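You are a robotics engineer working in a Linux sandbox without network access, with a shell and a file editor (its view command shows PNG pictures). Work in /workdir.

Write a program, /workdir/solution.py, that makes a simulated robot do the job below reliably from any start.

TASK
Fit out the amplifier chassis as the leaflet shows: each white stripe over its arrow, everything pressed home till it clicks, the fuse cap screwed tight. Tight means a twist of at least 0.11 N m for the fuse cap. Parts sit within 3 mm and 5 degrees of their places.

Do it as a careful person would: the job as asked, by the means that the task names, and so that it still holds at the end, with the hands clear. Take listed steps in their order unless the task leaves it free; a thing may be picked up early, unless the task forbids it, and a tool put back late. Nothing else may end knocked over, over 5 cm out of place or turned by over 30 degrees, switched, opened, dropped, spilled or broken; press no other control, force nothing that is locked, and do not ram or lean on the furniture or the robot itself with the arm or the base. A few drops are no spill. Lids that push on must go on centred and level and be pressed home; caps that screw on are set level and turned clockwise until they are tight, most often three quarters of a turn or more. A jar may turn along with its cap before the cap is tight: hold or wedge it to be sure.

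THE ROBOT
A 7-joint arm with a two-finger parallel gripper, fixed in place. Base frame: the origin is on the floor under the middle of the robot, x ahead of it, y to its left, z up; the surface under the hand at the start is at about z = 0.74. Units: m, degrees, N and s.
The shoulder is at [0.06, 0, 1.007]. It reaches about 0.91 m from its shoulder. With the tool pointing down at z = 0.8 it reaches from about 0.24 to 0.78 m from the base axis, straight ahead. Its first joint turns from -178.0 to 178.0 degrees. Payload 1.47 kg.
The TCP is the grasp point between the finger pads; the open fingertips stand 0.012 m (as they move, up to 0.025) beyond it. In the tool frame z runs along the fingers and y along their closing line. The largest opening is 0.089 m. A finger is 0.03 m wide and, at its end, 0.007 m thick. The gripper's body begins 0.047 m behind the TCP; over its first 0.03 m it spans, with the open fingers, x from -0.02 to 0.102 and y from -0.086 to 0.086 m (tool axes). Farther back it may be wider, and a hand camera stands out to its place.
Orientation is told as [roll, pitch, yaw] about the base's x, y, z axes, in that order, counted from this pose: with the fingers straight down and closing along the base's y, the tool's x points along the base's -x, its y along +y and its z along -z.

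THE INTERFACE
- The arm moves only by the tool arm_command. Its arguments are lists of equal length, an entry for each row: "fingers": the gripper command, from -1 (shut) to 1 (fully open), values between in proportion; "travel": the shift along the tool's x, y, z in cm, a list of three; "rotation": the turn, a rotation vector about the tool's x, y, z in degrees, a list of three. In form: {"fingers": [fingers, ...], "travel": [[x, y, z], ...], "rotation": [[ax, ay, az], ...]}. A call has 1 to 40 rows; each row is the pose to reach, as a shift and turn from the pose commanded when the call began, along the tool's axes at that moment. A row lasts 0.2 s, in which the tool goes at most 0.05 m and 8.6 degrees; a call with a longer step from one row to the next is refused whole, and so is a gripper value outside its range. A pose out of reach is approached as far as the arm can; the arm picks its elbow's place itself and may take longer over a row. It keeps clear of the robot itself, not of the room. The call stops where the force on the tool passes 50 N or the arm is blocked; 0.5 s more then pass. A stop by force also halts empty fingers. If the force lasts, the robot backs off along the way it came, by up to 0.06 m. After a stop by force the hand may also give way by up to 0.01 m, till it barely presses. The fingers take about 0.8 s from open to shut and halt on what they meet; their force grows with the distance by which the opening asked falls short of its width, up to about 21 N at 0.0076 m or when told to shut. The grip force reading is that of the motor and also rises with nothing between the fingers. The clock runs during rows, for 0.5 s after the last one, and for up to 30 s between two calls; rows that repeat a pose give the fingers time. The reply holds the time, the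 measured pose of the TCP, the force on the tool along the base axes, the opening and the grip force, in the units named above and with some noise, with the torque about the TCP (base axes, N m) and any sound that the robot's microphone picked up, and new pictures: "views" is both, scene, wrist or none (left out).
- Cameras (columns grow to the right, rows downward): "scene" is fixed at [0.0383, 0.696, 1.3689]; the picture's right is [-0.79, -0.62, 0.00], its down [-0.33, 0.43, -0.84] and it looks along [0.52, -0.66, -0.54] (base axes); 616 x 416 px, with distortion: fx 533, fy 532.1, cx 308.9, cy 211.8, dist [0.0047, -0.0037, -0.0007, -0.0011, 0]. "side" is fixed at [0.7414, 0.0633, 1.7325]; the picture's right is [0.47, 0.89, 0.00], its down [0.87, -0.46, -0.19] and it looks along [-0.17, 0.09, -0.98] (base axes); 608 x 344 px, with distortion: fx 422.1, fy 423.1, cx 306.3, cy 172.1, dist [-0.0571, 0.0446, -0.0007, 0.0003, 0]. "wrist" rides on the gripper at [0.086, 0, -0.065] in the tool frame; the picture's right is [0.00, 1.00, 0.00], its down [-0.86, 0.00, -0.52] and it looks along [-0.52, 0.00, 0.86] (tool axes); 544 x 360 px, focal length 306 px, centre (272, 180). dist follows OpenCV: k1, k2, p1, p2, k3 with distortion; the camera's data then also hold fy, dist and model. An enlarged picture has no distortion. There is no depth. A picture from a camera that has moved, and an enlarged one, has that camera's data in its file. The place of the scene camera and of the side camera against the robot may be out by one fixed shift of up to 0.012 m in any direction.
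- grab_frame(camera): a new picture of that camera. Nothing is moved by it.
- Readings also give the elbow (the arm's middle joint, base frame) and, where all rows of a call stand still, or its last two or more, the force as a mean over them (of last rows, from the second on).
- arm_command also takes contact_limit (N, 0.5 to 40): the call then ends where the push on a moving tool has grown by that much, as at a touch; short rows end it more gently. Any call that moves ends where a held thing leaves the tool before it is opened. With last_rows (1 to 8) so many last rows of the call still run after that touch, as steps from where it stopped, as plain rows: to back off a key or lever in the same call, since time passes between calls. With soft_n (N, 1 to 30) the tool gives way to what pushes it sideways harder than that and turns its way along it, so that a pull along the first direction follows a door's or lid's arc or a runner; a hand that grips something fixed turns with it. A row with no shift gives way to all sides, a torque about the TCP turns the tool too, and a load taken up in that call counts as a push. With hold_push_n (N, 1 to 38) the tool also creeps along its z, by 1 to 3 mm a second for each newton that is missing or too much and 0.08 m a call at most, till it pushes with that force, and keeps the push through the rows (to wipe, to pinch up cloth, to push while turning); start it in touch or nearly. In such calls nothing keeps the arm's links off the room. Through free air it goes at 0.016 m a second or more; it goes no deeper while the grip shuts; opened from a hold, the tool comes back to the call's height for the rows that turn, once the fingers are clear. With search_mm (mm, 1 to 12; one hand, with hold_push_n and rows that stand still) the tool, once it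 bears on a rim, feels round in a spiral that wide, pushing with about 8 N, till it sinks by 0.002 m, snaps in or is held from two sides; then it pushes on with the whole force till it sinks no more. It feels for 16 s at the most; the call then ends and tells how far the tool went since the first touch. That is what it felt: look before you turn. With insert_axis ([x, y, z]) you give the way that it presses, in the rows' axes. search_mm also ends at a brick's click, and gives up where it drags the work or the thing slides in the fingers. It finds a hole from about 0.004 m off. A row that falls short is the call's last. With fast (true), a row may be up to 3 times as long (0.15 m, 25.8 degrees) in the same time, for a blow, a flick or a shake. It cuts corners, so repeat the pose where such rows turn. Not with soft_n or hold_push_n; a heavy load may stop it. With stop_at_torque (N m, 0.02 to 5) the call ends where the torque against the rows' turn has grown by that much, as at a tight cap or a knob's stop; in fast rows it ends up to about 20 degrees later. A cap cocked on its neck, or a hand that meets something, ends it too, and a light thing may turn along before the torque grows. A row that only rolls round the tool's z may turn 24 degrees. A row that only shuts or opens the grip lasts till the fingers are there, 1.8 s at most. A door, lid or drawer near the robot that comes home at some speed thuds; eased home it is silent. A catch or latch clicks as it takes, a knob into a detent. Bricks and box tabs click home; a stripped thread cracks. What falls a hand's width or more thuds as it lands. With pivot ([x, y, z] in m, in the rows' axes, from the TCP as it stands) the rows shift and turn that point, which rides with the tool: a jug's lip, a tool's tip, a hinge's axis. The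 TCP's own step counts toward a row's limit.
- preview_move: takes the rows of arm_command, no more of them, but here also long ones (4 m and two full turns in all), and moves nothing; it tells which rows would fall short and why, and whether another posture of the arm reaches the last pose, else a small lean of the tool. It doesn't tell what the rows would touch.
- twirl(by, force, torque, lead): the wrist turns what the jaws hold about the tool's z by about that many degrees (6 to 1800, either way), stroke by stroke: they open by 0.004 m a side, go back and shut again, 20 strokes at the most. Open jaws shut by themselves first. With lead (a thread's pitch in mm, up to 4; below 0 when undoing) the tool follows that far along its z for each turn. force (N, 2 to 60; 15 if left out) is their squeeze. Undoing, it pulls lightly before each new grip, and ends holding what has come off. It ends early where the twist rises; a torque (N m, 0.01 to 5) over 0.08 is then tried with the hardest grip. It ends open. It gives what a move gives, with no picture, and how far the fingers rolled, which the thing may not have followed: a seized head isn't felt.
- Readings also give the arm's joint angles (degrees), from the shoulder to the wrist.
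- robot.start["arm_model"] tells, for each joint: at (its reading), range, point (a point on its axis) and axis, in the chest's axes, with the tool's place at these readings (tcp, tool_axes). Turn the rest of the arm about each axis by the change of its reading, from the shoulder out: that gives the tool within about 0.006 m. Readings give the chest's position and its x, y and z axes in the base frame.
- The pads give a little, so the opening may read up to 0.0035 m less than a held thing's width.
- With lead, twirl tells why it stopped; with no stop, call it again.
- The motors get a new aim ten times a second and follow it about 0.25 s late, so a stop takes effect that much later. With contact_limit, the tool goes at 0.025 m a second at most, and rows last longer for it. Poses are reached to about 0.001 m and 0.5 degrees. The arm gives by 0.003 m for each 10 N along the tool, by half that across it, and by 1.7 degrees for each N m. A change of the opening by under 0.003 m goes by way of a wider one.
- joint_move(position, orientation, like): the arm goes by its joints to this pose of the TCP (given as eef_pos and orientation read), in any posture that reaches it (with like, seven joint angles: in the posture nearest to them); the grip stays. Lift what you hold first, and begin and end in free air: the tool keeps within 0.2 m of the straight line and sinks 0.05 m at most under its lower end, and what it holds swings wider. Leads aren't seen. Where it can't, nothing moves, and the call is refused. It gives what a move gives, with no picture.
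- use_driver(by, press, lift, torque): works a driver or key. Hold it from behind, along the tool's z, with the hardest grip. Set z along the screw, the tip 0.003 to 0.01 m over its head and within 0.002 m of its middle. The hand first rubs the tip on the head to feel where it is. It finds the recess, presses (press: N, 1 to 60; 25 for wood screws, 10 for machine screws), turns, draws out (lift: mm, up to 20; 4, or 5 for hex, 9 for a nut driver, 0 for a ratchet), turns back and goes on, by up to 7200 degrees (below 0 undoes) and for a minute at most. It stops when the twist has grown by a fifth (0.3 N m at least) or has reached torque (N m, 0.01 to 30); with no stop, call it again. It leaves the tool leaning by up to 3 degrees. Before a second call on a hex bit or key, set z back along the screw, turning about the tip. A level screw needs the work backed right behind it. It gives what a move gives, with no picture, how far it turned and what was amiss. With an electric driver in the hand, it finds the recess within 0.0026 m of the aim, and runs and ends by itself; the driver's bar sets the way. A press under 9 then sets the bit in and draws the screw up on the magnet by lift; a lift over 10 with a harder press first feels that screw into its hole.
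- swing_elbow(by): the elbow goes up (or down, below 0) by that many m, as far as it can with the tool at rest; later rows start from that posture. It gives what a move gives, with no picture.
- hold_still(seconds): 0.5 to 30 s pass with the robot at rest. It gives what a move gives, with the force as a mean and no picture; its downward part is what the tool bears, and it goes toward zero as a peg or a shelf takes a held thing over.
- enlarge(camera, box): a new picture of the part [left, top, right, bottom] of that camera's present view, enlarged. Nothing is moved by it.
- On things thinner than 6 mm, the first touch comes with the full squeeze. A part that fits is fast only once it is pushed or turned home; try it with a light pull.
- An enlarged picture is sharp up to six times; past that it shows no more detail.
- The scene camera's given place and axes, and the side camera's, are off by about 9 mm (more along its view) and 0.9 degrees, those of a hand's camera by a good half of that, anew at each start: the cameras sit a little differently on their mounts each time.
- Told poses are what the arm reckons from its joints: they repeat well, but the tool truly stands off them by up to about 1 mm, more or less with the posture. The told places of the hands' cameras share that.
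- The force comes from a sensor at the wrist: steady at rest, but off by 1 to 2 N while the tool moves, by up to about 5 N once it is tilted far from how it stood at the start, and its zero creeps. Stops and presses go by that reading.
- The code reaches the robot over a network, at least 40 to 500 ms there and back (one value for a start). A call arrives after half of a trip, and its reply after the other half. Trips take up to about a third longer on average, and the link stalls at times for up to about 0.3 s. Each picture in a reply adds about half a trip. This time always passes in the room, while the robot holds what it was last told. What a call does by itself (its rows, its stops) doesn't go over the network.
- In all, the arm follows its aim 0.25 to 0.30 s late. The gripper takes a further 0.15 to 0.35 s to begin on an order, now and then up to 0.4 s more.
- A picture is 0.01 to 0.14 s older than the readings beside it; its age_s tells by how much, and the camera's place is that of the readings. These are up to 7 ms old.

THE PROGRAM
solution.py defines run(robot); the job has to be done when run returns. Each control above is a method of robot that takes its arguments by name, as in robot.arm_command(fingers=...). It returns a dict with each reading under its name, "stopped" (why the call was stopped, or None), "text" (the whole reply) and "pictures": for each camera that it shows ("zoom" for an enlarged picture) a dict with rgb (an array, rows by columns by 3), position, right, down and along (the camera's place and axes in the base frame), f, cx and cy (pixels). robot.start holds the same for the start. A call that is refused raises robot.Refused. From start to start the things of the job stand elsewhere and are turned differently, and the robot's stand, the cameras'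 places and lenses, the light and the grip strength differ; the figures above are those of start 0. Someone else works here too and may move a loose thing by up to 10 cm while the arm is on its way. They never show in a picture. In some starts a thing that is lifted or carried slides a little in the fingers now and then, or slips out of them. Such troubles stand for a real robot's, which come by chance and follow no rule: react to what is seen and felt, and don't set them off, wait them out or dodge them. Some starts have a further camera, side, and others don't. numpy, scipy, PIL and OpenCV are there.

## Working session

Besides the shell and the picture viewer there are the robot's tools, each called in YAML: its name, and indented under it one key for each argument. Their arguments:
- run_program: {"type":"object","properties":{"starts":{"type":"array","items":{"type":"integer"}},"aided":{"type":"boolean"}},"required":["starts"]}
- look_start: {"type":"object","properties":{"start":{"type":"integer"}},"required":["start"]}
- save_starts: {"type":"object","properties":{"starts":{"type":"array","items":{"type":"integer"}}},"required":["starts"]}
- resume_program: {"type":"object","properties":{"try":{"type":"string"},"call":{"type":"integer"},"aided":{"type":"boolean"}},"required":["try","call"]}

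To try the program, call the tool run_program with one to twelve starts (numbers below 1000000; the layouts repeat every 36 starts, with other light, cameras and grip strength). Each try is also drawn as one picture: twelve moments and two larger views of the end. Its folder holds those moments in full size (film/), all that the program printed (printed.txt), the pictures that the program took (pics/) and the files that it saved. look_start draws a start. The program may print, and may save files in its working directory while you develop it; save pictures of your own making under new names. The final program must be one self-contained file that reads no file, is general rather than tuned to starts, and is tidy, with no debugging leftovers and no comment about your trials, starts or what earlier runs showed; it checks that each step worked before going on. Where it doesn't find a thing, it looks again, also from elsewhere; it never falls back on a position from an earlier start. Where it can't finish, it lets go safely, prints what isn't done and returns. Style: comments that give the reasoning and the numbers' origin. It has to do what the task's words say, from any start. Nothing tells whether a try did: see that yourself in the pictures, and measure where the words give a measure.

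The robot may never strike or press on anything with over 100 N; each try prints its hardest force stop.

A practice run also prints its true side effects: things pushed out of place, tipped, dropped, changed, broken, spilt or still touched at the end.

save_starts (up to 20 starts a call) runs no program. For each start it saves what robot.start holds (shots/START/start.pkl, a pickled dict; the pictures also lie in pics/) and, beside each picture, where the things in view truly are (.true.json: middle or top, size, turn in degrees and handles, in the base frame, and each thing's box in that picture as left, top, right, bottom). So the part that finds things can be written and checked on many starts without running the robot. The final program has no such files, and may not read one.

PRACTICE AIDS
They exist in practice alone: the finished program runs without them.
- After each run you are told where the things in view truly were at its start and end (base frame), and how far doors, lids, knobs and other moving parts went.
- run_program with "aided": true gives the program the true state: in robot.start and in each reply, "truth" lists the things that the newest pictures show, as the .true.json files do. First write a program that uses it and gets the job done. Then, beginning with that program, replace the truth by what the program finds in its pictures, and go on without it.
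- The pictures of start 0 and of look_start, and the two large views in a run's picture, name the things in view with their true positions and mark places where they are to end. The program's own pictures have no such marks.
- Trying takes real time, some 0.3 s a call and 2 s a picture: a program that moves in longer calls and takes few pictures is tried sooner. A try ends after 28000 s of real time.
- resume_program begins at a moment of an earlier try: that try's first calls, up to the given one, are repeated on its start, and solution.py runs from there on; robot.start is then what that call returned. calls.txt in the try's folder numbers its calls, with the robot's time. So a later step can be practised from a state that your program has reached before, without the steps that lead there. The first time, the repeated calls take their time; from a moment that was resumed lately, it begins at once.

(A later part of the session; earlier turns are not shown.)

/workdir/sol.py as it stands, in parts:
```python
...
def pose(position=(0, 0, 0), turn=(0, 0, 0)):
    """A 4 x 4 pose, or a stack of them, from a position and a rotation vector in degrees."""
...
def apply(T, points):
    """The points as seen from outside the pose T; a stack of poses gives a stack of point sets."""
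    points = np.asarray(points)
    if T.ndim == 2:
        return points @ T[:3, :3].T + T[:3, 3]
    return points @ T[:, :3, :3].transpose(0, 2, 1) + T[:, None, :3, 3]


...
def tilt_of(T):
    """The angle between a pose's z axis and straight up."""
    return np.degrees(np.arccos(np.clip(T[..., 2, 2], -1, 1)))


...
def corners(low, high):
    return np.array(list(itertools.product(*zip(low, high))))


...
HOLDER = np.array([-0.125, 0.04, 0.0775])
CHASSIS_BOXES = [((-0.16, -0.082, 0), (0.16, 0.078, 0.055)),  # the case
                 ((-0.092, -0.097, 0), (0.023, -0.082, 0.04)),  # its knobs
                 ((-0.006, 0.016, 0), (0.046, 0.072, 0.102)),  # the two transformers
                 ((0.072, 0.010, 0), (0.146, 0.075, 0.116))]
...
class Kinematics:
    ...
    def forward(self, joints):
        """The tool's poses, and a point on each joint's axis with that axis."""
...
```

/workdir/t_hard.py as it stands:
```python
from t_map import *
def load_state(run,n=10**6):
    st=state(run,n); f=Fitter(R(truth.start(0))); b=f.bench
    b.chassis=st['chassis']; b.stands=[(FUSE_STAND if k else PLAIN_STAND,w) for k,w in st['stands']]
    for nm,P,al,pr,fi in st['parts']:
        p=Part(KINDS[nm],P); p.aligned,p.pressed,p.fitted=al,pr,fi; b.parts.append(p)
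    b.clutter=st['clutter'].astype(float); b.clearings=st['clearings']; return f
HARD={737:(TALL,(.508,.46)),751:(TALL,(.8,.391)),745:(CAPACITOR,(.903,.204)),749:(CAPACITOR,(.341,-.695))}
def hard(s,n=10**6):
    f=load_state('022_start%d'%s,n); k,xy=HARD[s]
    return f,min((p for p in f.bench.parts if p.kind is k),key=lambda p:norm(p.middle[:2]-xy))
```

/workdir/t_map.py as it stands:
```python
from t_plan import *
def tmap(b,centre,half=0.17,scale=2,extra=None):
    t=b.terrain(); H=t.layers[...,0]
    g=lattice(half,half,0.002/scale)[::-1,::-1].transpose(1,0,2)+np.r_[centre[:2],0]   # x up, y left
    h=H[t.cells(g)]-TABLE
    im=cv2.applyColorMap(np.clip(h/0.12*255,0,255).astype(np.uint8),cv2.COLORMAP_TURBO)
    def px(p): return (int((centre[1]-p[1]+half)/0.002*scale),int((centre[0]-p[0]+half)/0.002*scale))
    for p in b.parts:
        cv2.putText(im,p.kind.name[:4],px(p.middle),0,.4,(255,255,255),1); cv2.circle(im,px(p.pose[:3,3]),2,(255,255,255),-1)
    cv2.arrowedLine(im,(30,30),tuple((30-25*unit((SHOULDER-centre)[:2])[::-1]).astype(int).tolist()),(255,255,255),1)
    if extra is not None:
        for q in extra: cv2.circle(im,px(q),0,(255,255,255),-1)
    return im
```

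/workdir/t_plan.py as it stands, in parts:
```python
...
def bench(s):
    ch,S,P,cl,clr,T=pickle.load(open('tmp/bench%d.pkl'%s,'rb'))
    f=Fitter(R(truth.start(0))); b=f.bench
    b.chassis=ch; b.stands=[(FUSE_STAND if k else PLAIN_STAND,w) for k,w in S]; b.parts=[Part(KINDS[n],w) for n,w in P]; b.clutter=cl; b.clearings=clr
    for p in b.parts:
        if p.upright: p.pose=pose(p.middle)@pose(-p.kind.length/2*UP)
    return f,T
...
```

run_program:
  starts: [773,781,785,787,768,769,770,771,772,774,779,782]
  aided: true

```text
start 773: the program ran to its end; ended at 1219 s after 505 calls; force stops 0; side effects: none; picture: runs/032_start773/film.png
truly, at the start (base frame, m): amplifier chassis middle [0.394, 0.398, 0.798], turned -45.0 degrees; fuse middle [0.149, 0.584, 0.759], turned 122.0 degrees; short valve middle [0.617, 0.22, 0.776], turned -37.0 degrees; short valve middle [0.158, 0.432, 0.776], turned -115.0 degrees; tall valve middle [0.508, 0.46, 0.756], turned -120.0 degrees; tall valve middle [0.551, 0.094, 0.756], turned -130.0 degrees; rectifier valve middle [0.286, 0.298, 0.756], turned -98.0 degrees; capacitor can middle [0.426, 0.05, 0.757], turned 74.0 degrees; valve shield middle [0.326, 0.215, 0.779], turned -144.0 degrees; fuse cap middle [0.231, 0.26, 0.752], turned -77.0 degrees; valve stand middle [0.518, 0.199, 0.749], turned -45.0 degrees
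truly, at the end (base frame, m): amplifier chassis middle [0.397, 0.392, 0.798], turned -43.0 degrees; short valve middle [0.332, 0.41, 0.835], turned -43.0 degrees; short valve middle [0.285, 0.454, 0.835], turned -43.0 degrees; tall valve middle [0.376, 0.369, 0.846], turned -43.0 degrees; tall valve middle [0.42, 0.328, 0.846], turned -43.0 degrees; rectifier valve middle [0.464, 0.288, 0.841], turned -44.0 degrees; capacitor can middle [0.388, 0.467, 0.842], turned -43.0 degrees; valve shield middle [0.285, 0.454, 0.837], turned -172.0 degrees; fuse cap middle [0.339, 0.513, 0.823], turned -176.0 degrees; valve stand middle [0.234, 0.636, 0.749], turned -58.0 degrees; leaflet middle [0.606, 0.573, 0.873], turned -42.0 degrees; valve stand middle [0.518, 0.199, 0.749], turned -45.0 degrees; blue power plug middle [0.108, 0.681, 0.746], turned -45.0 degrees
calls 505 pics 139 cpu 197 []

start 781: the program ran to its end; ended at 673 s after 221 calls; force stops 0; side effects: none; picture: runs/032_start781/film.png
truly, at the start (base frame, m): amplifier chassis middle [0.647, 0.301, 0.798], turned 142.0 degrees; fuse middle [0.372, 0.345, 0.759], turned 135.0 degrees; short valve middle [0.511, 0.175, 0.776], turned 49.0 degrees; short valve middle [0.469, 0.146, 0.776], turned 130.0 degrees; tall valve middle [0.364, 0.449, 0.756], turned -68.0 degrees; tall valve middle [0.849, 0.085, 0.755], turned -60.0 degrees; rectifier valve middle [0.406, 0.282, 0.756], turned -37.0 degrees; capacitor can middle [0.903, 0.204, 0.757], turned -158.0 degrees; valve shield middle [0.61, 0.111, 0.779], turned 57.0 degrees; fuse cap middle [0.587, 0.615, 0.752], turned -12.0 degrees; blue power lead middle [0.258, 0.514, 0.742]; red patch lead middle [0.167, 0.579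, 0.743]; red patch plug middle [0.274, 0.65, 0.747], turned -45.0 degrees; blue power plug middle [0.319, 0.611, 0.746], turned -45.0 degrees; blue power plug middle [0.355, 0.575, 0.746], turned -45.0 degrees
truly, at the end (base frame, m): amplifier chassis middle [0.618, 0.273, 0.798], turned 144.0 degrees; short valve middle [0.511, 0.175, 0.776], turned 49.0 degrees; short valve middle [0.469, 0.146, 0.776], turned 130.0 degrees; tall valve middle [0.364, 0.449, 0.756], turned -68.0 degrees; tall valve middle [0.849, 0.085, 0.755], turned -60.0 degrees; rectifier valve middle [0.406, 0.282, 0.756], turned -37.0 degrees; capacitor can middle [0.908, 0.205, 0.757], turned -159.0 degrees; valve shield middle [0.61, 0.111, 0.779], turned 57.0 degrees; fuse cap middle [0.689, 0.159, 0.823], turned 170.0 degrees; valve stand middle [0.768, 0.083, 0.749], turned -47.0 degrees; leaflet middle [0.84, 0.471, 0.873], turned -46.0 degrees; red t-shirt middle [1.06, -0.102, 0.746], its own corners (two of the hem, then the upper outer ends) [[1.091, -0.385, 0.748], [1.338, -0.163, 0.742], [1.17, 0.151, 0.742], [0.797, -0.186, 0.748]], the middle of its top edge [0.925, 0.048, 0.747], 100% lying open; red t-shirt middle [1.029, -0.121, 0.742], its own corners (two of the hem, then the upper outer ends) [[1.075, -0.403, 0.742], [1.311, -0.167, 0.742], [1.126, 0.137, 0.741], [0.77, -0.219, 0.743]], the middle of its top edge [0.886, 0.022, 0.742], 100% lying open
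calls 221 pics 72 cpu 216 ['158:the fingers met something on the way to the capacitor', '167:the fingers met something on the way to the capacitor', '176:the fingers met something on the way to the capacitor', '185:the fingers met something on the way to the capacitor', '194:the fingers met something on the way to the capacitor', '203:the fingers met something on the way to the capacitor', '212:the fingers met something on the way to the capacitor', '221:the fingers met something on the way to the capacitor']

start 785: the program ran to its end; ended at 1432 s after 576 calls; force stops 0; side effects: none; picture: runs/032_start785/film.png
truly, at the start (base frame, m): amplifier chassis middle [0.321, -0.535, 0.798], turned -136.0 degrees; fuse middle [0.343, -0.234, 0.759], turned 61.0 degrees; short valve middle [0.036, -0.644, 0.776], turned -136.0 degrees; short valve middle [0.506, -0.536, 0.776], turned 46.0 degrees; tall valve middle [0.343, -0.293, 0.755], turned -118.0 degrees; tall valve middle [0.122, -0.514, 0.756], turned 175.0 degrees; rectifier valve middle [0.258, -0.371, 0.756], turned 98.0 degrees; capacitor can middle [0.342, -0.695, 0.757], turned 159.0 degrees; valve shield middle [-0.004, -0.553, 0.779], turned 136.0 degrees; fuse cap middle [0.251, -0.263, 0.752], turned -117.0 degrees; valve stand middle [0.129, -0.659, 0.749], turned -135.0 degrees
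truly, at the end (base frame, m): amplifier chassis middle [0.32, -0.536, 0.798], turned -135.0 degrees; short valve middle [0.34, -0.472, 0.835], turned -135.0 degrees; short valve middle [0.386, -0.426, 0.835], turned -135.0 degrees; tall valve middle [0.298, -0.514, 0.846], turned -135.0 degrees; tall valve middle [0.255, -0.557, 0.846], turned -135.0 degrees; rectifier valve middle [0.213, -0.599, 0.841], turned -135.0 degrees; capacitor can middle [0.395, -0.53, 0.842], turned -134.0 degrees; valve shield middle [0.386, -0.426, 0.837], turned 120.0 degrees; fuse cap middle [0.443, -0.482, 0.823], turned 73.0 degrees; valve stand middle [0.43, -0.282, 0.749], turned -119.0 degrees; leaflet middle [0.574, -0.697, 0.873], turned -142.0 degrees; blue power plug middle [0.61, -0.249, 0.746], turned -135.0 degrees
calls 576 pics 153 cpu 207 ['135:the rectifier was not between the fingers', '333:the capacitor did not go into the socket']

start 787: the program ran to its end; ended at 1102 s after 532 calls; force stops 0; side effects: none; picture: runs/032_start787/film.png
truly, at the start (base frame, m): amplifier chassis middle [0.677, 0.327, 0.798], turned -45.0 degrees; fuse middle [0.369, 0.391, 0.759], turned 137.0 degrees; short valve middle [0.65, 0.137, 0.776], turned -3.0 degrees; short valve middle [0.476, 0.409, 0.776], turned 134.0 degrees; tall valve middle [0.524, 0.244, 0.756], turned -34.0 degrees; tall valve middle [0.8, 0.391, 0.756], turned 56.0 degrees; rectifier valve middle [0.436, 0.29, 0.756], turned 148.0 degrees; capacitor can middle [0.594, 0.184, 0.757], turned 33.0 degrees; valve shield middle [0.59, 0.068, 0.779], turned -106.0 degrees; fuse cap middle [0.304, 0.356, 0.752], turned -56.0 degrees
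truly, at the end (base frame, m): amplifier chassis middle [0.677, 0.327, 0.798], turned -45.0 degrees; fuse middle [0.36, 0.382, 0.761], turned 138.0 degrees; short valve middle [0.65, 0.137, 0.776], turned -3.0 degrees; short valve middle [0.476, 0.409, 0.776], turned 134.0 degrees; tall valve middle [0.524, 0.244, 0.756], turned -34.0 degrees; tall valve middle [0.8, 0.391, 0.756], turned 56.0 degrees; rectifier valve middle [0.436, 0.29, 0.756], turned 148.0 degrees; capacitor can middle [0.413, 0.44, 0.787], turned 48.0 degrees; valve shield middle [0.59, 0.068, 0.779], turned -106.0 degrees; fuse cap middle [0.304, 0.356, 0.752], turned -56.0 degrees; valve stand middle [0.436, 0.465, 0.749], turned -43.0 degrees; blue power plug middle [0.391, 0.61, 0.746], turned -45.0 degrees; leaflet middle [0.841, 0.579, 0.873], turned -40.0 degrees; blue power plug middle [0.354, 0.647, 0.746], turned -45.0 degrees; blue power lead middle [0.293, 0.549, 0.742]; red patch plug middle [0.309, 0.685, 0.747], turned -45.0 degrees
calls 532 pics 223 cpu 355 ['126:the fuse did not go into the holder', '139:the fuse is not where it was thought to be', '200:the fuse is not where it was thought to be', '264:the fuse is not where it was thought to be', '326:the fuse is not where it was thought to be', '387:the fuse is not where it was thought to be', '448:the fuse is not where it was thought to be', '532:the fuse is not where it was thought to be']

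start 768: the program ran to its end; ended at 1277 s after 495 calls; force stops 0; side effects: none; picture: runs/032_start768/film.png
truly, at the start (base frame, m): amplifier chassis middle [0.533, 0.062, 0.798], turned -88.0 degrees; short valve middle [0.368, -0.075, 0.776], turned 136.0 degrees; short valve middle [0.686, 0.326, 0.776], turned -68.0 degrees; tall valve middle [0.326, 0.213, 0.756], turned -120.0 degrees; tall valve middle [0.527, -0.18, 0.791], turned -99.0 degrees; rectifier valve middle [0.315, 0.389, 0.756], turned 17.0 degrees; capacitor can middle [0.302, 0.108, 0.757], turned 51.0 degrees; valve shield middle [0.395, 0.012, 0.779], turned -140.0 degrees; fuse cap middle [0.389, 0.114, 0.752], turned -100.0 degrees; valve stand middle [0.437, -0.179, 0.749], turned -91.0 degrees
truly, at the end (base frame, m): amplifier chassis middle [0.533, 0.062, 0.798], turned -88.0 degrees; short valve middle [0.5, 0.121, 0.835], turned -88.0 degrees; short valve middle [0.498, 0.186, 0.835], turned -88.0 degrees; tall valve middle [0.504, 0.001, 0.846], turned -88.0 degrees; tall valve middle [0.502, 0.061, 0.846], turned -89.0 degrees; rectifier valve middle [0.506, -0.059, 0.841], turned -88.0 degrees; capacitor can middle [0.58, 0.122, 0.842], turned -87.0 degrees; valve shield middle [0.498, 0.186, 0.837], turned -45.0 degrees; fuse cap middle [0.577, 0.189, 0.823], turned 35.0 degrees; valve stand middle [0.437, -0.179, 0.749], turned -91.0 degrees; leaflet middle [0.762, 0.042, 0.873], turned -96.0 degrees
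calls 495 pics 166 cpu 224 ['91:the fuse cap has moved', '209:the capacitor slipped out of the fingers']

start 769: the program ran to its end; ended at 1226 s after 437 calls; force stops 0; side effects: none; picture: runs/032_start769/film.png
truly, at the start (base frame, m): amplifier chassis middle [0.515, -0.198, 0.798], turned -94.0 degrees; fuse middle [0.379, 0.072, 0.759], turned 87.0 degrees; short valve middle [0.336, -0.216, 0.776], turned -62.0 degrees; short valve middle [0.334, -0.005, 0.776], turned -100.0 degrees; tall valve middle [0.356, 0.136, 0.756], turned -94.0 degrees; tall valve middle [0.518, -0.524, 0.756], turned 175.0 degrees; rectifier valve middle [0.355, -0.129, 0.756], turned -66.0 degrees; capacitor can middle [0.267, -0.491, 0.757], turned 156.0 degrees; valve shield middle [0.346, -0.297, 0.779], turned -65.0 degrees; fuse cap middle [0.356, -0.052, 0.752], turned 8.0 degrees; valve stand middle [0.44, -0.42, 0.749], turned -96.0 degrees; leaflet middle [0.734, -0.197, 0.873], turned -89.0 degrees
truly, at the end (base frame, m): amplifier chassis middle [0.515, -0.198, 0.798], turned -94.0 degrees; short valve middle [0.492, -0.071, 0.835], turned -93.0 degrees; short valve middle [0.488, -0.136, 0.835], turned -93.0 degrees; tall valve middle [0.481, -0.256, 0.846], turned -94.0 degrees; tall valve middle [0.484, -0.196, 0.846], turned -93.0 degrees; rectifier valve middle [0.477, -0.316, 0.841], turned -94.0 degrees; capacitor can middle [0.568, -0.143, 0.842], turned -94.0 degrees; valve shield middle [0.492, -0.071, 0.837], turned 115.0 degrees; fuse cap middle [0.572, -0.076, 0.823], turned -37.0 degrees; valve stand middle [0.44, -0.42, 0.749], turned -96.0 degrees; leaflet middle [0.734, -0.197, 0.873], turned -89.0 degrees
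calls 437 pics 135 cpu 200 ['250:the tall valve is not where it was thought to be']

start 770: the program ran to its end; ended at 994 s after 396 calls; force stops 0; side effects: none; picture: runs/032_start770/film.png
truly, at the start (base frame, m): amplifier chassis middle [0.504, 0.346, 0.798], turned -44.0 degrees; short valve middle [0.465, 0.033, 0.776], turned 77.0 degrees; short valve middle [0.25, 0.563, 0.776], turned -117.0 degrees; tall valve middle [0.242, 0.324, 0.756], turned 115.0 degrees; tall valve middle [0.742, 0.204, 0.756], turned 16.0 degrees; rectifier valve middle [0.119, 0.424, 0.756], turned 62.0 degrees; capacitor can middle [0.272, 0.231, 0.757], turned -14.0 degrees; valve shield middle [0.458, 0.149, 0.779], turned 28.0 degrees; fuse cap middle [0.416, 0.192, 0.752], turned 84.0 degrees; valve stand middle [0.588, 0.129, 0.749], turned -45.0 degrees
truly, at the end (base frame, m): amplifier chassis middle [0.504, 0.346, 0.798], turned -44.0 degrees; short valve middle [0.44, 0.365, 0.835], turned -44.0 degrees; short valve middle [0.393, 0.411, 0.835], turned -43.0 degrees; tall valve middle [0.483, 0.324, 0.846], turned -43.0 degrees; tall valve middle [0.526, 0.282, 0.846], turned -45.0 degrees; rectifier valve middle [0.569, 0.241, 0.841], turned -43.0 degrees; capacitor can middle [0.496, 0.422, 0.842], turned -43.0 degrees; valve shield middle [0.393, 0.411, 0.837], turned -106.0 degrees; fuse cap middle [0.448, 0.468, 0.823], turned 70.0 degrees; valve stand middle [0.589, 0.128, 0.749], turned -45.0 degrees; leaflet middle [0.644, 0.543, 0.873], turned -38.0 degrees
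calls 396 pics 109 cpu 139 []

start 771: the program ran to its end; ended at 1232 s after 433 calls; force stops 0; side effects: none; picture: runs/032_start771/film.png
truly, at the start (base frame, m): amplifier chassis middle [0.426, 0.424, 0.798], turned -46.0 degrees; short valve middle [0.398, 0.239, 0.776], turned 123.0 degrees; short valve middle [0.025, 0.481, 0.776], turned 169.0 degrees; tall valve middle [0.153, 0.616, 0.756], turned 57.0 degrees; tall valve middle [0.664, 0.323, 0.756], turned -176.0 degrees; rectifier valve middle [0.083, 0.549, 0.756], turned -40.0 degrees; capacitor can middle [0.311, 0.218, 0.757], turned 48.0 degrees; valve shield middle [0.363, 0.295, 0.779], turned -16.0 degrees; fuse cap middle [0.239, 0.401, 0.752], turned -120.0 degrees; valve stand middle [0.186, 0.502, 0.749], turned -48.0 degrees; valve stand middle [0.518, 0.199, 0.749], turned -45.0 degrees
truly, at the end (base frame, m): amplifier chassis middle [0.426, 0.424, 0.798], turned -46.0 degrees; short valve middle [0.362, 0.446, 0.835], turned -46.0 degrees; short valve middle [0.317, 0.493, 0.835], turned -47.0 degrees; tall valve middle [0.404, 0.403, 0.846], turned -46.0 degrees; tall valve middle [0.445, 0.359, 0.846], turned -47.0 degrees; rectifier valve middle [0.486, 0.316, 0.841], turned -47.0 degrees; capacitor can middle [0.421, 0.5, 0.842], turned -47.0 degrees; valve shield middle [0.317, 0.493, 0.837], turned -107.0 degrees; fuse cap middle [0.375, 0.549, 0.823], turned 104.0 degrees; valve stand middle [0.518, 0.198, 0.749], turned -45.0 degrees; leaflet middle [0.543, 0.655, 0.873], turned -50.0 degrees; valve stand middle [0.187, 0.501, 0.749], turned -48.0 degrees
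calls 433 pics 137 cpu 173 ['123:the capacitor slipped out of the fingers']

start 772: the program ran to its end; ended at 1046 s after 399 calls; force stops 0; side effects: none; picture: runs/032_start772/film.png
truly, at the start (base frame, m): amplifier chassis middle [0.565, 0.181, 0.798], turned -90.0 degrees; fuse middle [0.462, 0.388, 0.759], turned 88.0 degrees; short valve middle [0.7, 0.077, 0.776], turned 151.0 degrees; short valve middle [0.766, 0.459, 0.776], turned -160.0 degrees; tall valve middle [0.722, 0.185, 0.756], turned 164.0 degrees; tall valve middle [0.719, -0.028, 0.756], turned -101.0 degrees; rectifier valve middle [0.449, 0.472, 0.756], turned -53.0 degrees; capacitor can middle [0.742, -0.146, 0.757], turned -163.0 degrees; valve shield middle [0.427, 0.044, 0.779], turned 120.0 degrees; fuse cap middle [0.444, 0.297, 0.752], turned 138.0 degrees; valve stand middle [0.522, -0.077, 0.749], turned -84.0 degrees
truly, at the end (base frame, m): amplifier chassis middle [0.565, 0.181, 0.798], turned -90.0 degrees; short valve middle [0.534, 0.306, 0.835], turned -91.0 degrees; short valve middle [0.534, 0.241, 0.835], turned -90.0 degrees; tall valve middle [0.534, 0.181, 0.846], turned -91.0 degrees; tall valve middle [0.534, 0.121, 0.846], turned -90.0 degrees; rectifier valve middle [0.533, 0.061, 0.841], turned -91.0 degrees; capacitor can middle [0.614, 0.239, 0.842], turned -90.0 degrees; valve shield middle [0.534, 0.306, 0.837], turned -60.0 degrees; fuse cap middle [0.614, 0.306, 0.823], turned 107.0 degrees; valve stand middle [0.521, -0.076, 0.749], turned -84.0 degrees; leaflet middle [0.884, 0.118, 0.873], turned -92.0 degrees; valve stand middle [0.562, 0.385, 0.749], turned -92.0 degrees
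calls 399 pics 111 cpu 142 []

start 774: the program ran to its end; ended at 1098 s after 417 calls; force stops 0; side effects: none; picture: runs/032_start774/film.png
truly, at the start (base frame, m): amplifier chassis middle [0.571, 0.29, 0.798], turned -42.0 degrees; fuse middle [0.314, 0.356, 0.759], turned 131.0 degrees; short valve middle [0.555, 0.078, 0.776], turned -50.0 degrees; short valve middle [0.413, 0.145, 0.776], turned 19.0 degrees; tall valve middle [0.355, 0.245, 0.756], turned -134.0 degrees; tall valve middle [0.808, 0.205, 0.756], turned -137.0 degrees; rectifier valve middle [0.406, 0.559, 0.756], turned -44.0 degrees; capacitor can middle [0.483, 0.176, 0.757], turned -115.0 degrees; valve shield middle [0.481, 0.066, 0.779], turned 124.0 degrees; fuse cap middle [0.318, 0.453, 0.752], turned -12.0 degrees; valve stand middle [0.694, 0.093, 0.749], turned -45.0 degrees
truly, at the end (base frame, m): amplifier chassis middle [0.572, 0.284, 0.798], turned -39.0 degrees; short valve middle [0.456, 0.339, 0.835], turned -39.0 degrees; short valve middle [0.506, 0.298, 0.835], turned -39.0 degrees; tall valve middle [0.599, 0.222, 0.846], turned -39.0 degrees; tall valve middle [0.553, 0.26, 0.846], turned -39.0 degrees; rectifier valve middle [0.646, 0.184, 0.841], turned -39.0 degrees; capacitor can middle [0.558, 0.358, 0.842], turned -39.0 degrees; valve shield middle [0.456, 0.339, 0.837], turned -6.0 degrees; fuse cap middle [0.506, 0.401, 0.823], turned 77.0 degrees; valve stand middle [0.389, 0.422, 0.749], turned -49.0 degrees; leaflet middle [0.707, 0.487, 0.873], turned -44.0 degrees; blue power plug middle [0.285, 0.575, 0.746], turned -45.0 degrees
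calls 417 pics 117 cpu 168 []

start 779: the program ran to its end; ended at 1264 s after 443 calls; force stops 0; side effects: none; picture: runs/032_start779/film.png
truly, at the start (base frame, m): amplifier chassis middle [0.562, 0.401, 0.798], turned -46.0 degrees; fuse middle [0.266, 0.451, 0.759], turned 135.0 degrees; short valve middle [0.494, 0.285, 0.776], turned 21.0 degrees; short valve middle [0.359, 0.294, 0.776], turned 97.0 degrees; tall valve middle [0.172, 0.507, 0.756], turned 7.0 degrees; tall valve middle [0.824, 0.289, 0.756], turned 15.0 degrees; rectifier valve middle [0.293, 0.364, 0.756], turned -44.0 degrees; capacitor can middle [0.538, 0.199, 0.757], turned -71.0 degrees; valve shield middle [0.407, 0.21, 0.779], turned -96.0 degrees; fuse cap middle [0.312, 0.605, 0.752], turned -51.0 degrees; valve stand middle [0.337, 0.522, 0.749], turned -45.0 degrees
truly, at the end (base frame, m): amplifier chassis middle [0.561, 0.401, 0.798], turned -46.0 degrees; short valve middle [0.453, 0.47, 0.835], turned -46.0 degrees; short valve middle [0.498, 0.423, 0.835], turned -46.0 degrees; tall valve middle [0.58, 0.336, 0.846], turned -47.0 degrees; tall valve middle [0.539, 0.38, 0.846], turned -46.0 degrees; rectifier valve middle [0.622, 0.293, 0.841], turned -47.0 degrees; capacitor can middle [0.557, 0.477, 0.842], turned -47.0 degrees; valve shield middle [0.453, 0.47, 0.837], turned -100.0 degrees; fuse cap middle [0.511, 0.525, 0.823], turned 172.0 degrees; valve stand middle [0.659, 0.199, 0.749], turned -45.0 degrees; leaflet middle [0.682, 0.573, 0.873], turned -46.0 degrees
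calls 443 pics 141 cpu 201 ['126:the capacitor slipped out of the fingers']

start 782: the program ran to its end; ended at 1026 s after 425 calls; force stops 0; side effects: none; picture: runs/032_start782/film.png
truly, at the start (base frame, m): amplifier chassis middle [0.643, -0.032, 0.798], turned -93.0 degrees; fuse middle [0.457, 0.181, 0.759], turned 90.0 degrees; short valve middle [0.725, -0.265, 0.776], turned -168.0 degrees; short valve middle [0.786, 0.223, 0.776], turned 130.0 degrees; tall valve middle [0.378, 0.172, 0.756], turned -169.0 degrees; tall valve middle [0.601, -0.218, 0.78], turned 73.0 degrees; rectifier valve middle [0.471, 0.072, 0.756], turned 121.0 degrees; capacitor can middle [0.44, -0.178, 0.757], turned 113.0 degrees; valve shield middle [0.5, -0.013, 0.779], turned 171.0 degrees; fuse cap middle [0.417, -0.051, 0.752], turned 79.0 degrees; valve stand middle [0.557, 0.181, 0.749], turned -90.0 degrees; blue power lead middle [0.495, 0.381, 0.742]; blue power plug middle [0.608, 0.355, 0.746], turned -90.0 degrees; red patch lead middle [0.477, 0.492, 0.743]; blue power plug middle [0.608, 0.407, 0.746], turned -90.0 degrees
truly, at the end (base frame, m): amplifier chassis middle [0.643, -0.031, 0.798], turned -93.0 degrees; short valve middle [0.619, 0.095, 0.835], turned -93.0 degrees; short valve middle [0.615, 0.03, 0.835], turned -94.0 degrees; tall valve middle [0.612, -0.03, 0.846], turned -93.0 degrees; tall valve middle [0.609, -0.09, 0.846], turned -92.0 degrees; rectifier valve middle [0.607, -0.15, 0.841], turned -92.0 degrees; capacitor can middle [0.695, 0.024, 0.842], turned -92.0 degrees; valve shield middle [0.619, 0.095, 0.837], turned 63.0 degrees; fuse cap middle [0.698, 0.091, 0.823], turned -30.0 degrees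; valve stand middle [0.558, -0.276, 0.749], turned -90.0 degrees; leaflet middle [0.884, -0.043, 0.873], turned -97.0 degrees; valve stand middle [0.557, 0.181, 0.749], turned -90.0 degrees
calls 425 pics 138 cpu 183 ['248:the tall valve is not where it was thought to be']
```

```bash
cd /workdir; cut -c1-190 runs/032_start787/log.txt | sed -n '/== step fuse/,$p' | head -48
```

```text
  64  102 p30 [363 55] == step fuse
  68  139 p32 locate fuse sc 0.75 0.77 err[-0.7  0.1  0. ] tilt 0.0/0 aligned [368. 391. 759.]
  68  139 p32 plan 2.4 pick 1.8 lean 45 holder [622. 451. 799.]
  73  150 p33 approach share 0.83 [-0.1  0.4 -0. ] err[-0.9  0.5 -0. ] tilt 0.0/0 open 12 miss [-0.7  0.6 -0.2] [ 62.6  24.8  -7.1 152.4   6.4 -41.7   3.6]
  75  154 p33 picked w 6.3
  77  160 p33    swing_elbow [] [67.5, 53.3, -28.9, 66.1, -25.1, 58.5, 93.1]
  78  160 p34 held err[ 1.1 -1.7  0.7] tilt 0.5/7
  78  160 p34 sight [ 0.1 -0.1  0. ] 
  80  163 p34     probe aim [0. 0.] at [-0.2  0.8 23.6] F [-0.6  0.   0.1]  
  81  166 p34     probe aim [0. 0.] at [ 1.  -0.8 10.1] F [ 2.7 -0.6  0.5] stop 
  83  174 p34     probe aim [ 1.2 -0.7] at [ 0.7  0.3 10.9] F [0.3 0.7 0.2] stop 
  85  181 p34     probe aim [-1.2  0.7] at [ 0.  -0.1 10.8] F [ 1.8 -0.2  1.2] stop 
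  87  188 p34     probe aim [ 0.  -1.4] at [ 0.  -0.4 11.4] F [0.6 0.8 0.4] stop 
  89  196 p34     probe aim [1.2 0.7] at [ 1.3  0.5 10.7] F [ 0.4 -0.1 -0.2] stop 
  91  203 p34     probe aim [-1.2 -0.7] at [ 0.3  0.1 11.5] F [1.7 1.2 0. ] stop 
  93  210 p34     probe aim [-0.   1.4] at [ 0.4  0.6 11.3] F [ 0.4 -1.4  0.6] stop 
  95  217 p34     probe aim [ 2.4 -1.4] at [ 2.  -0.5 18.8] F [0.  0.  0.2] stop 
  97  225 p34     probe aim [-2.4  1.4] at [-2.2  1.5 12.6] F [0.9 0.  1.1] stop 
  99  231 p34     probe aim [ 1.2 -2.1] at [ 1.  -1.5 18.8] F [-0.2  0.4  0.2] stop 
 101  239 p34     probe aim [2.4 0. ] at [ 2.5 -0.  18.7] F [-0.3 -0.1  0.6] stop 
 103  247 p34     probe aim [-2.4 -0. ] at [-2.1  0.8 12.6] F [0.4 1.1 1.3] stop 
 105  254 p34     probe aim [-1.2  2.1] at [-1.4  1.9 12.5] F [-0.4 -0.2  0.7] stop 
 107  261 p34     probe aim [ 2.4 -2.8] at [ 2.9 -2.9 19. ] F [-0.3 -0.2  0.7] stop 
 109  268 p34     probe aim [ 3.6 -0.7] at [ 3.6 -0.2 19. ] F [-0.3  0.2  0.6] stop 
 111  276 p34     probe aim [-3.6  0.7] at [-2.5  0.9 12.5] F [0.8 0.3 1. ] stop 
 113  284 p34     probe aim [-2.4  2.8] at [-2.8  2.5 12.6] F [1.  0.1 0.7] stop 
 115  291 p34     probe aim [-1.2 -2.1] at [-1.2 -1.1 18.4] F [0.  0.1 0.5] stop 
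 117  298 p34     probe aim [1.2 2.1] at [ 0.6  2.  18. ] F [-0.5 -0.2  0.4] stop 
 119  305 p34     probe aim [ 3.6 -2.1] at [ 3.8 -2.2 18.7] F [-0.2 -0.3  0. ] stop 
 121  314 p34     probe aim [-3.6  2.1] at [-2.9  2.2 12.5] F [0.3 0.3 0.6] stop 
 123  320 p34     probe aim [ 0.  -2.8] at [-0.7 -2.3 18.8] F [-0.1  0.2  0.6] stop 
 125  328 p34     probe aim [2.4 1.4] at [ 2.2  1.5 18.4] F [-0.3 -0.4  0.7] stop 
 125  328 p34 feel holder False probes 23.0
 126  329 p34 !! put the fuse did not go into the holder
 126  329 p34 plan 21.3 pick 0.0 lean 0 mat [368. 391. 743.]
 128  334 p35 held err[ 0.2 -0.7 -0.1] tilt 0.1/20
 128  334 p35 sight [0. 0. 0.] 
 130  338 p35     probe aim [0. 0.] at [ 0.4  0.2 14.5] F [-0.5 -0.1  0. ] stop 
 131  339 p35     probe aim [0. 0.] at [ 0.3  0.2 14.4] F [-0.6 -0.3  0.1] stop 
 131  339 p35 feel mat True probes 1.0
 139  354 p38 !! locate the fuse is not where it was thought to be
 141  360 p38    swing_elbow [] [-6.9, -50.1, -15.1, 150.4, -19.7, 48.6, 15.3]
 194  422 p65 [784 97] stock [('shield', 0), ('capaci', 91), ('rectif', 90), ('short ', 1), ('short ', 0), ('tall v', 90), ('fuse c', 1), ('fuse', 0), ('tall v', 88)] missing [] 2
 200  465 p68 !! locate the fuse is not where it was thought to be
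 208  479 p71    swing_elbow [] [-4.3, -50.0, 14.9, 150.3, 19.1, 48.7, -15.0]
 213  485 p73    swing_elbow [] [23.4, -49.9, 14.3, 150.2, 18.9, 48.7, -14.8]
 216  488 p74    swing_elbow [] [35.6, -50.0, 15.5, 150.0, 20.1, 49.1, -15.7]
 219  492 p75    swing_elbow [] [50.2, -49.8, 14.6, 150.1, 19.3, 48.9, -15.3]
```

```bash
cd /workdir && cut -c1-230 runs/032_start781/log.txt | sed -n '/== step capac/,$p' | grep -v "stripe\|drag" | head -30; echo; grep -n "slid\|best_slide\|nudge" runs/032_start7{73,74,85}/log.txt | cut -c1-170
```

```text
 123  342 p43 [583 62] == step capacitor
 127  351 p45 locate capacitor sc 0.76 0.34 err[0.2 0.7 0. ] tilt 89.8/90 dir 0.3  [903. 205. 757.]
 127  351 p45 plan NONE 0
 127  351 p45 nudge inf
 127  351 p45 best_slide 13.9 0.04 []
 148  392 p48 slid 0.04 [ 5.1 40.4 -0.1] yaw 1.0 err [-0.3  0.4] -0.4
 153  407 p50 locate capacitor sc 0.64 0.28 err[0.3 0.2 0.1] tilt 90.1/90 dir -0.0  [903. 204. 757.]
 153  407 p50 plan 19.4 pick 6.8 lean 54 mat [306. 381. 757.]
 157  420 p51    arm_command ['the forearm leant on something, up to 56 N', 'stopped in row 15: the arm was blocked (forearm on something outside); the commanded pose is now the measured '] [8.7, 83.9, 15.2, 39.0, 11.8, 2.9, -30.9
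 158  421 p51    arm_command ['the forearm leant on something, up to 11 N'] [8.1, 73.0, 13.2, 49.2, 12.6, 3.7, -28.8]
 158  421 p51 !! approach the fingers met something on the way to the capacitor
 162  429 p53 locate capacitor sc 0.74 0.39 err[0.3 0.5 0.9] tilt 91.2/90 dir -0.5  [906. 205. 758.]
 162  429 p53 plan 23.4 pick 10.8 lean 54 mat [306. 381. 757.]
 166  438 p54    arm_command ['the forearm leant on something, up to 56 N', 'stopped in row 15: the arm was blocked (forearm on something outside); the commanded pose is now the measured '] [11.1, 85.8, 9.8, 34.6, 13.9, 4.7, -26.9
 167  440 p54    arm_command ['the forearm leant on something, up to 11 N'] [10.5, 73.9, 8.5, 46.6, 14.7, 4.9, -25.8]
 167  440 p54 !! approach the fingers met something on the way to the capacitor
 171  448 p56 locate capacitor sc 0.75 0.37 err[ 0.1 -0.3  1.1] tilt 91.5/90 dir -0.3  [908. 204. 758.]
 171  448 p56 plan 26.5 pick 13.9 lean 54 mat [306. 381. 757.]
 171  448 p56 nudge inf
 171  448 p56 nudge inf
 171  448 p56 nudge inf
 171  448 p56 nudge inf
 171  448 p56 nudge inf
 171  448 p56 nudge inf
 171  448 p56 best_slide 31.3 0.11 ['rectifier', 'short valve', 'short valve', 'shield']
 175  475 p57    arm_command ['the forearm leant on something, up to 42 N'] [12.3, 87.2, 6.3, 31.7, 15.6, 6.3, -25.0]
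 176  477 p57    arm_command ['the forearm leant on something, up to 36 N'] [11.9, 75.5, 5.7, 45.5, 16.5, 5.9, -24.9]
 176  477 p57 !! approach the fingers met something on the way to the capacitor
 180  484 p59 locate capacitor sc 0.74 0.36 err[-0.5  0.5  1.2] tilt 91.7/90 dir 0.3  [907. 204. 758.]
 180  484 p59 plan 29.5 pick 16.9 lean 54 mat [306. 381. 757.]

runs/032_start773/log.txt:139: 286  702 p89 nudge inf
runs/032_start773/log.txt:140: 286  702 p89 best_slide 8.9 -0.06 ['rectifier']
runs/032_start773/log.txt:152: 308  755 p95 nudge inf
runs/032_start773/log.txt:153: 308  755 p95 best_slide 6.9 -0.06 []
runs/032_start773/log.txt:166: 332  805 p98 slid -0.06 [  1.  -60.    0.1] yaw -2.9 err [0.2 0.2] 0.2
runs/032_start773/log.txt:268: 505 1219 p139 slid 0.05982989025994101 [ 6.4 -2.   0.1] yaw 2.1 err [0.6 0.2] 0.2
runs/032_start774/log.txt:110: 236  640 p77 nudge 30.7 open 89 by 0 turn 55 lean 20
runs/032_start774/log.txt:111: 236  640 p77 nudge 10.7 open 0 by 47 turn 0 lean 35
runs/032_start774/log.txt:112: 236  640 p77 nudge 9.2 open 0 by 47 turn 0 lean 35
runs/032_start774/log.txt:113: 236  640 p77 nudge 8.3 open 0 by 47 turn 0 lean 35
runs/032_start774/log.txt:114: 236  640 p77 nudge 7.6 open 0 by 82 turn 0 lean 35
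runs/032_start774/log.txt:115: 236  640 p77 nudge 7.6 open 0 by 82 turn 0 lean 35
runs/032_start774/log.txt:116: 236  640 p77 best_slide 14.6 -0.06 []
runs/032_start774/log.txt:129: 259  702 p80 slid -0.06 [ -1.7 -60.2   0. ] yaw -0.9 err [1.2 0.9] -0.3
runs/032_start774/log.txt:132: 263  714 p82 nudge 8.6 open 0 by 47 turn 0 lean 35
runs/032_start774/log.txt:223: 417 1098 p117 slid 0.060247211069772155 [ 5.  -3.8  0.1] yaw 3.1 err [1.7 1. ] -0.2
runs/032_start785/log.txt:39: 124  331 p45 nudge inf
runs/032_start785/log.txt:40: 124  331 p45 best_slide 13.3 -0.06 ['rectifier', 'tall valve']
runs/032_start785/log.txt:53: 198  473 p77 nudge inf
runs/032_start785/log.txt:54: 198  473 p77 best_slide 8.4 -0.06 ['tall valve']
runs/032_start785/log.txt:69: 224  543 p83 nudge inf
runs/032_start785/log.txt:70: 224  543 p83 best_slide 6.4 -0.06 []
runs/032_start785/log.txt:83: 248  594 p86 slid -0.06 [ -3.1 -60.5   0. ] yaw -0.2 err [-0.3 -0.5] 0.3
runs/032_start785/log.txt:284: 576 1432 p153 slid 0.06055018151430247 [1.4 0.3 0.1] yaw 1.6 err [ 0.5 -0.6] 0.1
```

```bash
cd /workdir && grep -h "held err" runs/0[23][0-9]*/log.txt | head -0; for d in runs/02[024]_* runs/032_*; do sed -n '/== step fuse$/,/== step fuse cap/p' $d/log.txt | awk '/plan/&&!p{p=$9} /held/&&!h{h=$NF} /feel/&&!f{f=$NF} END{printf "%s:%s:%s ",p,h,f}'; done; echo; grep -h "leant\|blocked" runs/0[23]*/log.txt | cut -c1-250 | sed 's/the commanded pose.*measured//' | awk '{print $NF, $0}' | cut -c1-200 | head -8;  ./px <<'E'
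from t_hard import *
f=load_state('032_start781'); K=f.arm.kinematics
for q in ([8.7,83.9,15.2,39.0,11.8,2.9,-30.9],[8.1,73.0,13.2,49.2,12.6,3.7,-28.8],[11.9,75.5,5.7,45.5,16.5,5.9,-24.9]):
    T,P,A=K.forward(np.array([q])); print('tcp',T[0,:3,3],'lean',180-tilt_of(T[0]),'\n elbow',P[0,3],'j5',P[0,4],'axis',A[0,4],'j6',P[0,5],'j7',P[0,6])
C=f.bench.chassis@pose((.005,.04,0)); print(apply(C,HOLDER), [apply(C,corners(*b)[1::2]) for b in CHASSIS_BOXES[2:4]])
E
```

```text
7::1.0 -7::1.0 7::1.0 7::1.0 7::1.0 -7::1.0 7::1.0 7::1.0 -7::1.0 -7::1.0 7::1.0 7::1.0 7:0.1/1:1.0 7:0.2/0:3.0 -7:0.2/1:1.0 7:0.1/0:1.0 7:0.1/1:1.0 7:0.1/0:1.0 -7:0.0/1:1.0 7:0.1/1:1.0 -7:0.2/0:1.0 -7:0.2/1:1.0 -7:0.1/1:1.0 7:0.4/1:1.0 7:0.1/1:1.0 -7:0.2/0:1.0 7:0.4/1:1.0 7:0.3/1:1.0 7:0.2/0:1.0 -7:0.0/1:1.0 7:0.1/1:7.0 7:0.3/1:1.0 7:0.6/1:1.0 7:0.3/1:1.0 -7:0.3/2:1.0 -7:0.3/1:1.0 -7:0.4/1:3.0 7:0.1/1:1.0 7:0.1/1:1.0 45:0.5/7:23.0 
-45.4]  141  404 p51    arm_command ['the forearm leant on something, up to 11 N'] [9.0, 85.7, 15.6, 35.6, 23.5, 7.9, -45.4]
-47.6]  142  405 p51    arm_command ['the forearm leant on something, up to 11 N'] [8.9, 74.0, 12.2, 47.0, 30.0, 8.6, -47.6]
-30.9]  157  420 p51    arm_command ['the forearm leant on something, up to 56 N', 'stopped in row 15: the arm was blocked (forearm on something outside);  '] [8.7, 83.9, 15.2, 39.0, 11.8, 2.9, -30.9]
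-28.8]  158  421 p51    arm_command ['the forearm leant on something, up to 11 N'] [8.1, 73.0, 13.2, 49.2, 12.6, 3.7, -28.8]
-26.9]  166  438 p54    arm_command ['the forearm leant on something, up to 56 N', 'stopped in row 15: the arm was blocked (forearm on something outside);  '] [11.1, 85.8, 9.8, 34.6, 13.9, 4.7, -26.9]
-25.8]  167  440 p54    arm_command ['the forearm leant on something, up to 11 N'] [10.5, 73.9, 8.5, 46.6, 14.7, 4.9, -25.8]
-25.0]  175  475 p57    arm_command ['the forearm leant on something, up to 42 N'] [12.3, 87.2, 6.3, 31.7, 15.6, 6.3, -25.0]
-24.9]  176  477 p57    arm_command ['the forearm leant on something, up to 36 N'] [11.9, 75.5, 5.7, 45.5, 16.5, 5.9, -24.9]
tcp [0.9091 0.2013 0.789 ] lean 56.08124547317604 
 elbow [0.3512 0.0585 0.9879] j5 [0.6704 0.1486 0.8724] axis [ 0.8028  0.2898 -0.5212] j6 [0.6704 0.1486 0.8724] j7 [0.7934 0.1556 0.8726]
tcp [0.908 0.203 0.849] lean 55.82564580503667 
 elbow [0.3505 0.0534 1.0439] j5 [0.67   0.1471 0.9323] axis [ 0.8077  0.2896 -0.5136] j6 [0.67   0.1471 0.9323] j7 [0.7928 0.1571 0.9331]
tcp [0.9084 0.2037 0.8311] lean 53.8341368475004 
 elbow [0.3493 0.0663 1.0299] j5 [0.6715 0.1535 0.9209] axis [ 0.8233  0.2459 -0.5115] j6 [0.6715 0.1535 0.9209] j7 [0.7943 0.1635 0.9195]
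[0.6879 0.1577 0.8175] [array([[0.6081, 0.2491, 0.842 ],
       [0.574 , 0.2047, 0.842 ],
       [0.5668, 0.2808, 0.842 ],
       [0.5327, 0.2363, 0.842 ]]), array([[0.5498, 0.3013, 0.856 ],
       [0.5103, 0.2498, 0.856 ],
       [0.4911, 0.3464, 0.856 ],
       [0.4515, 0.2948, 0.856 ]])]
```

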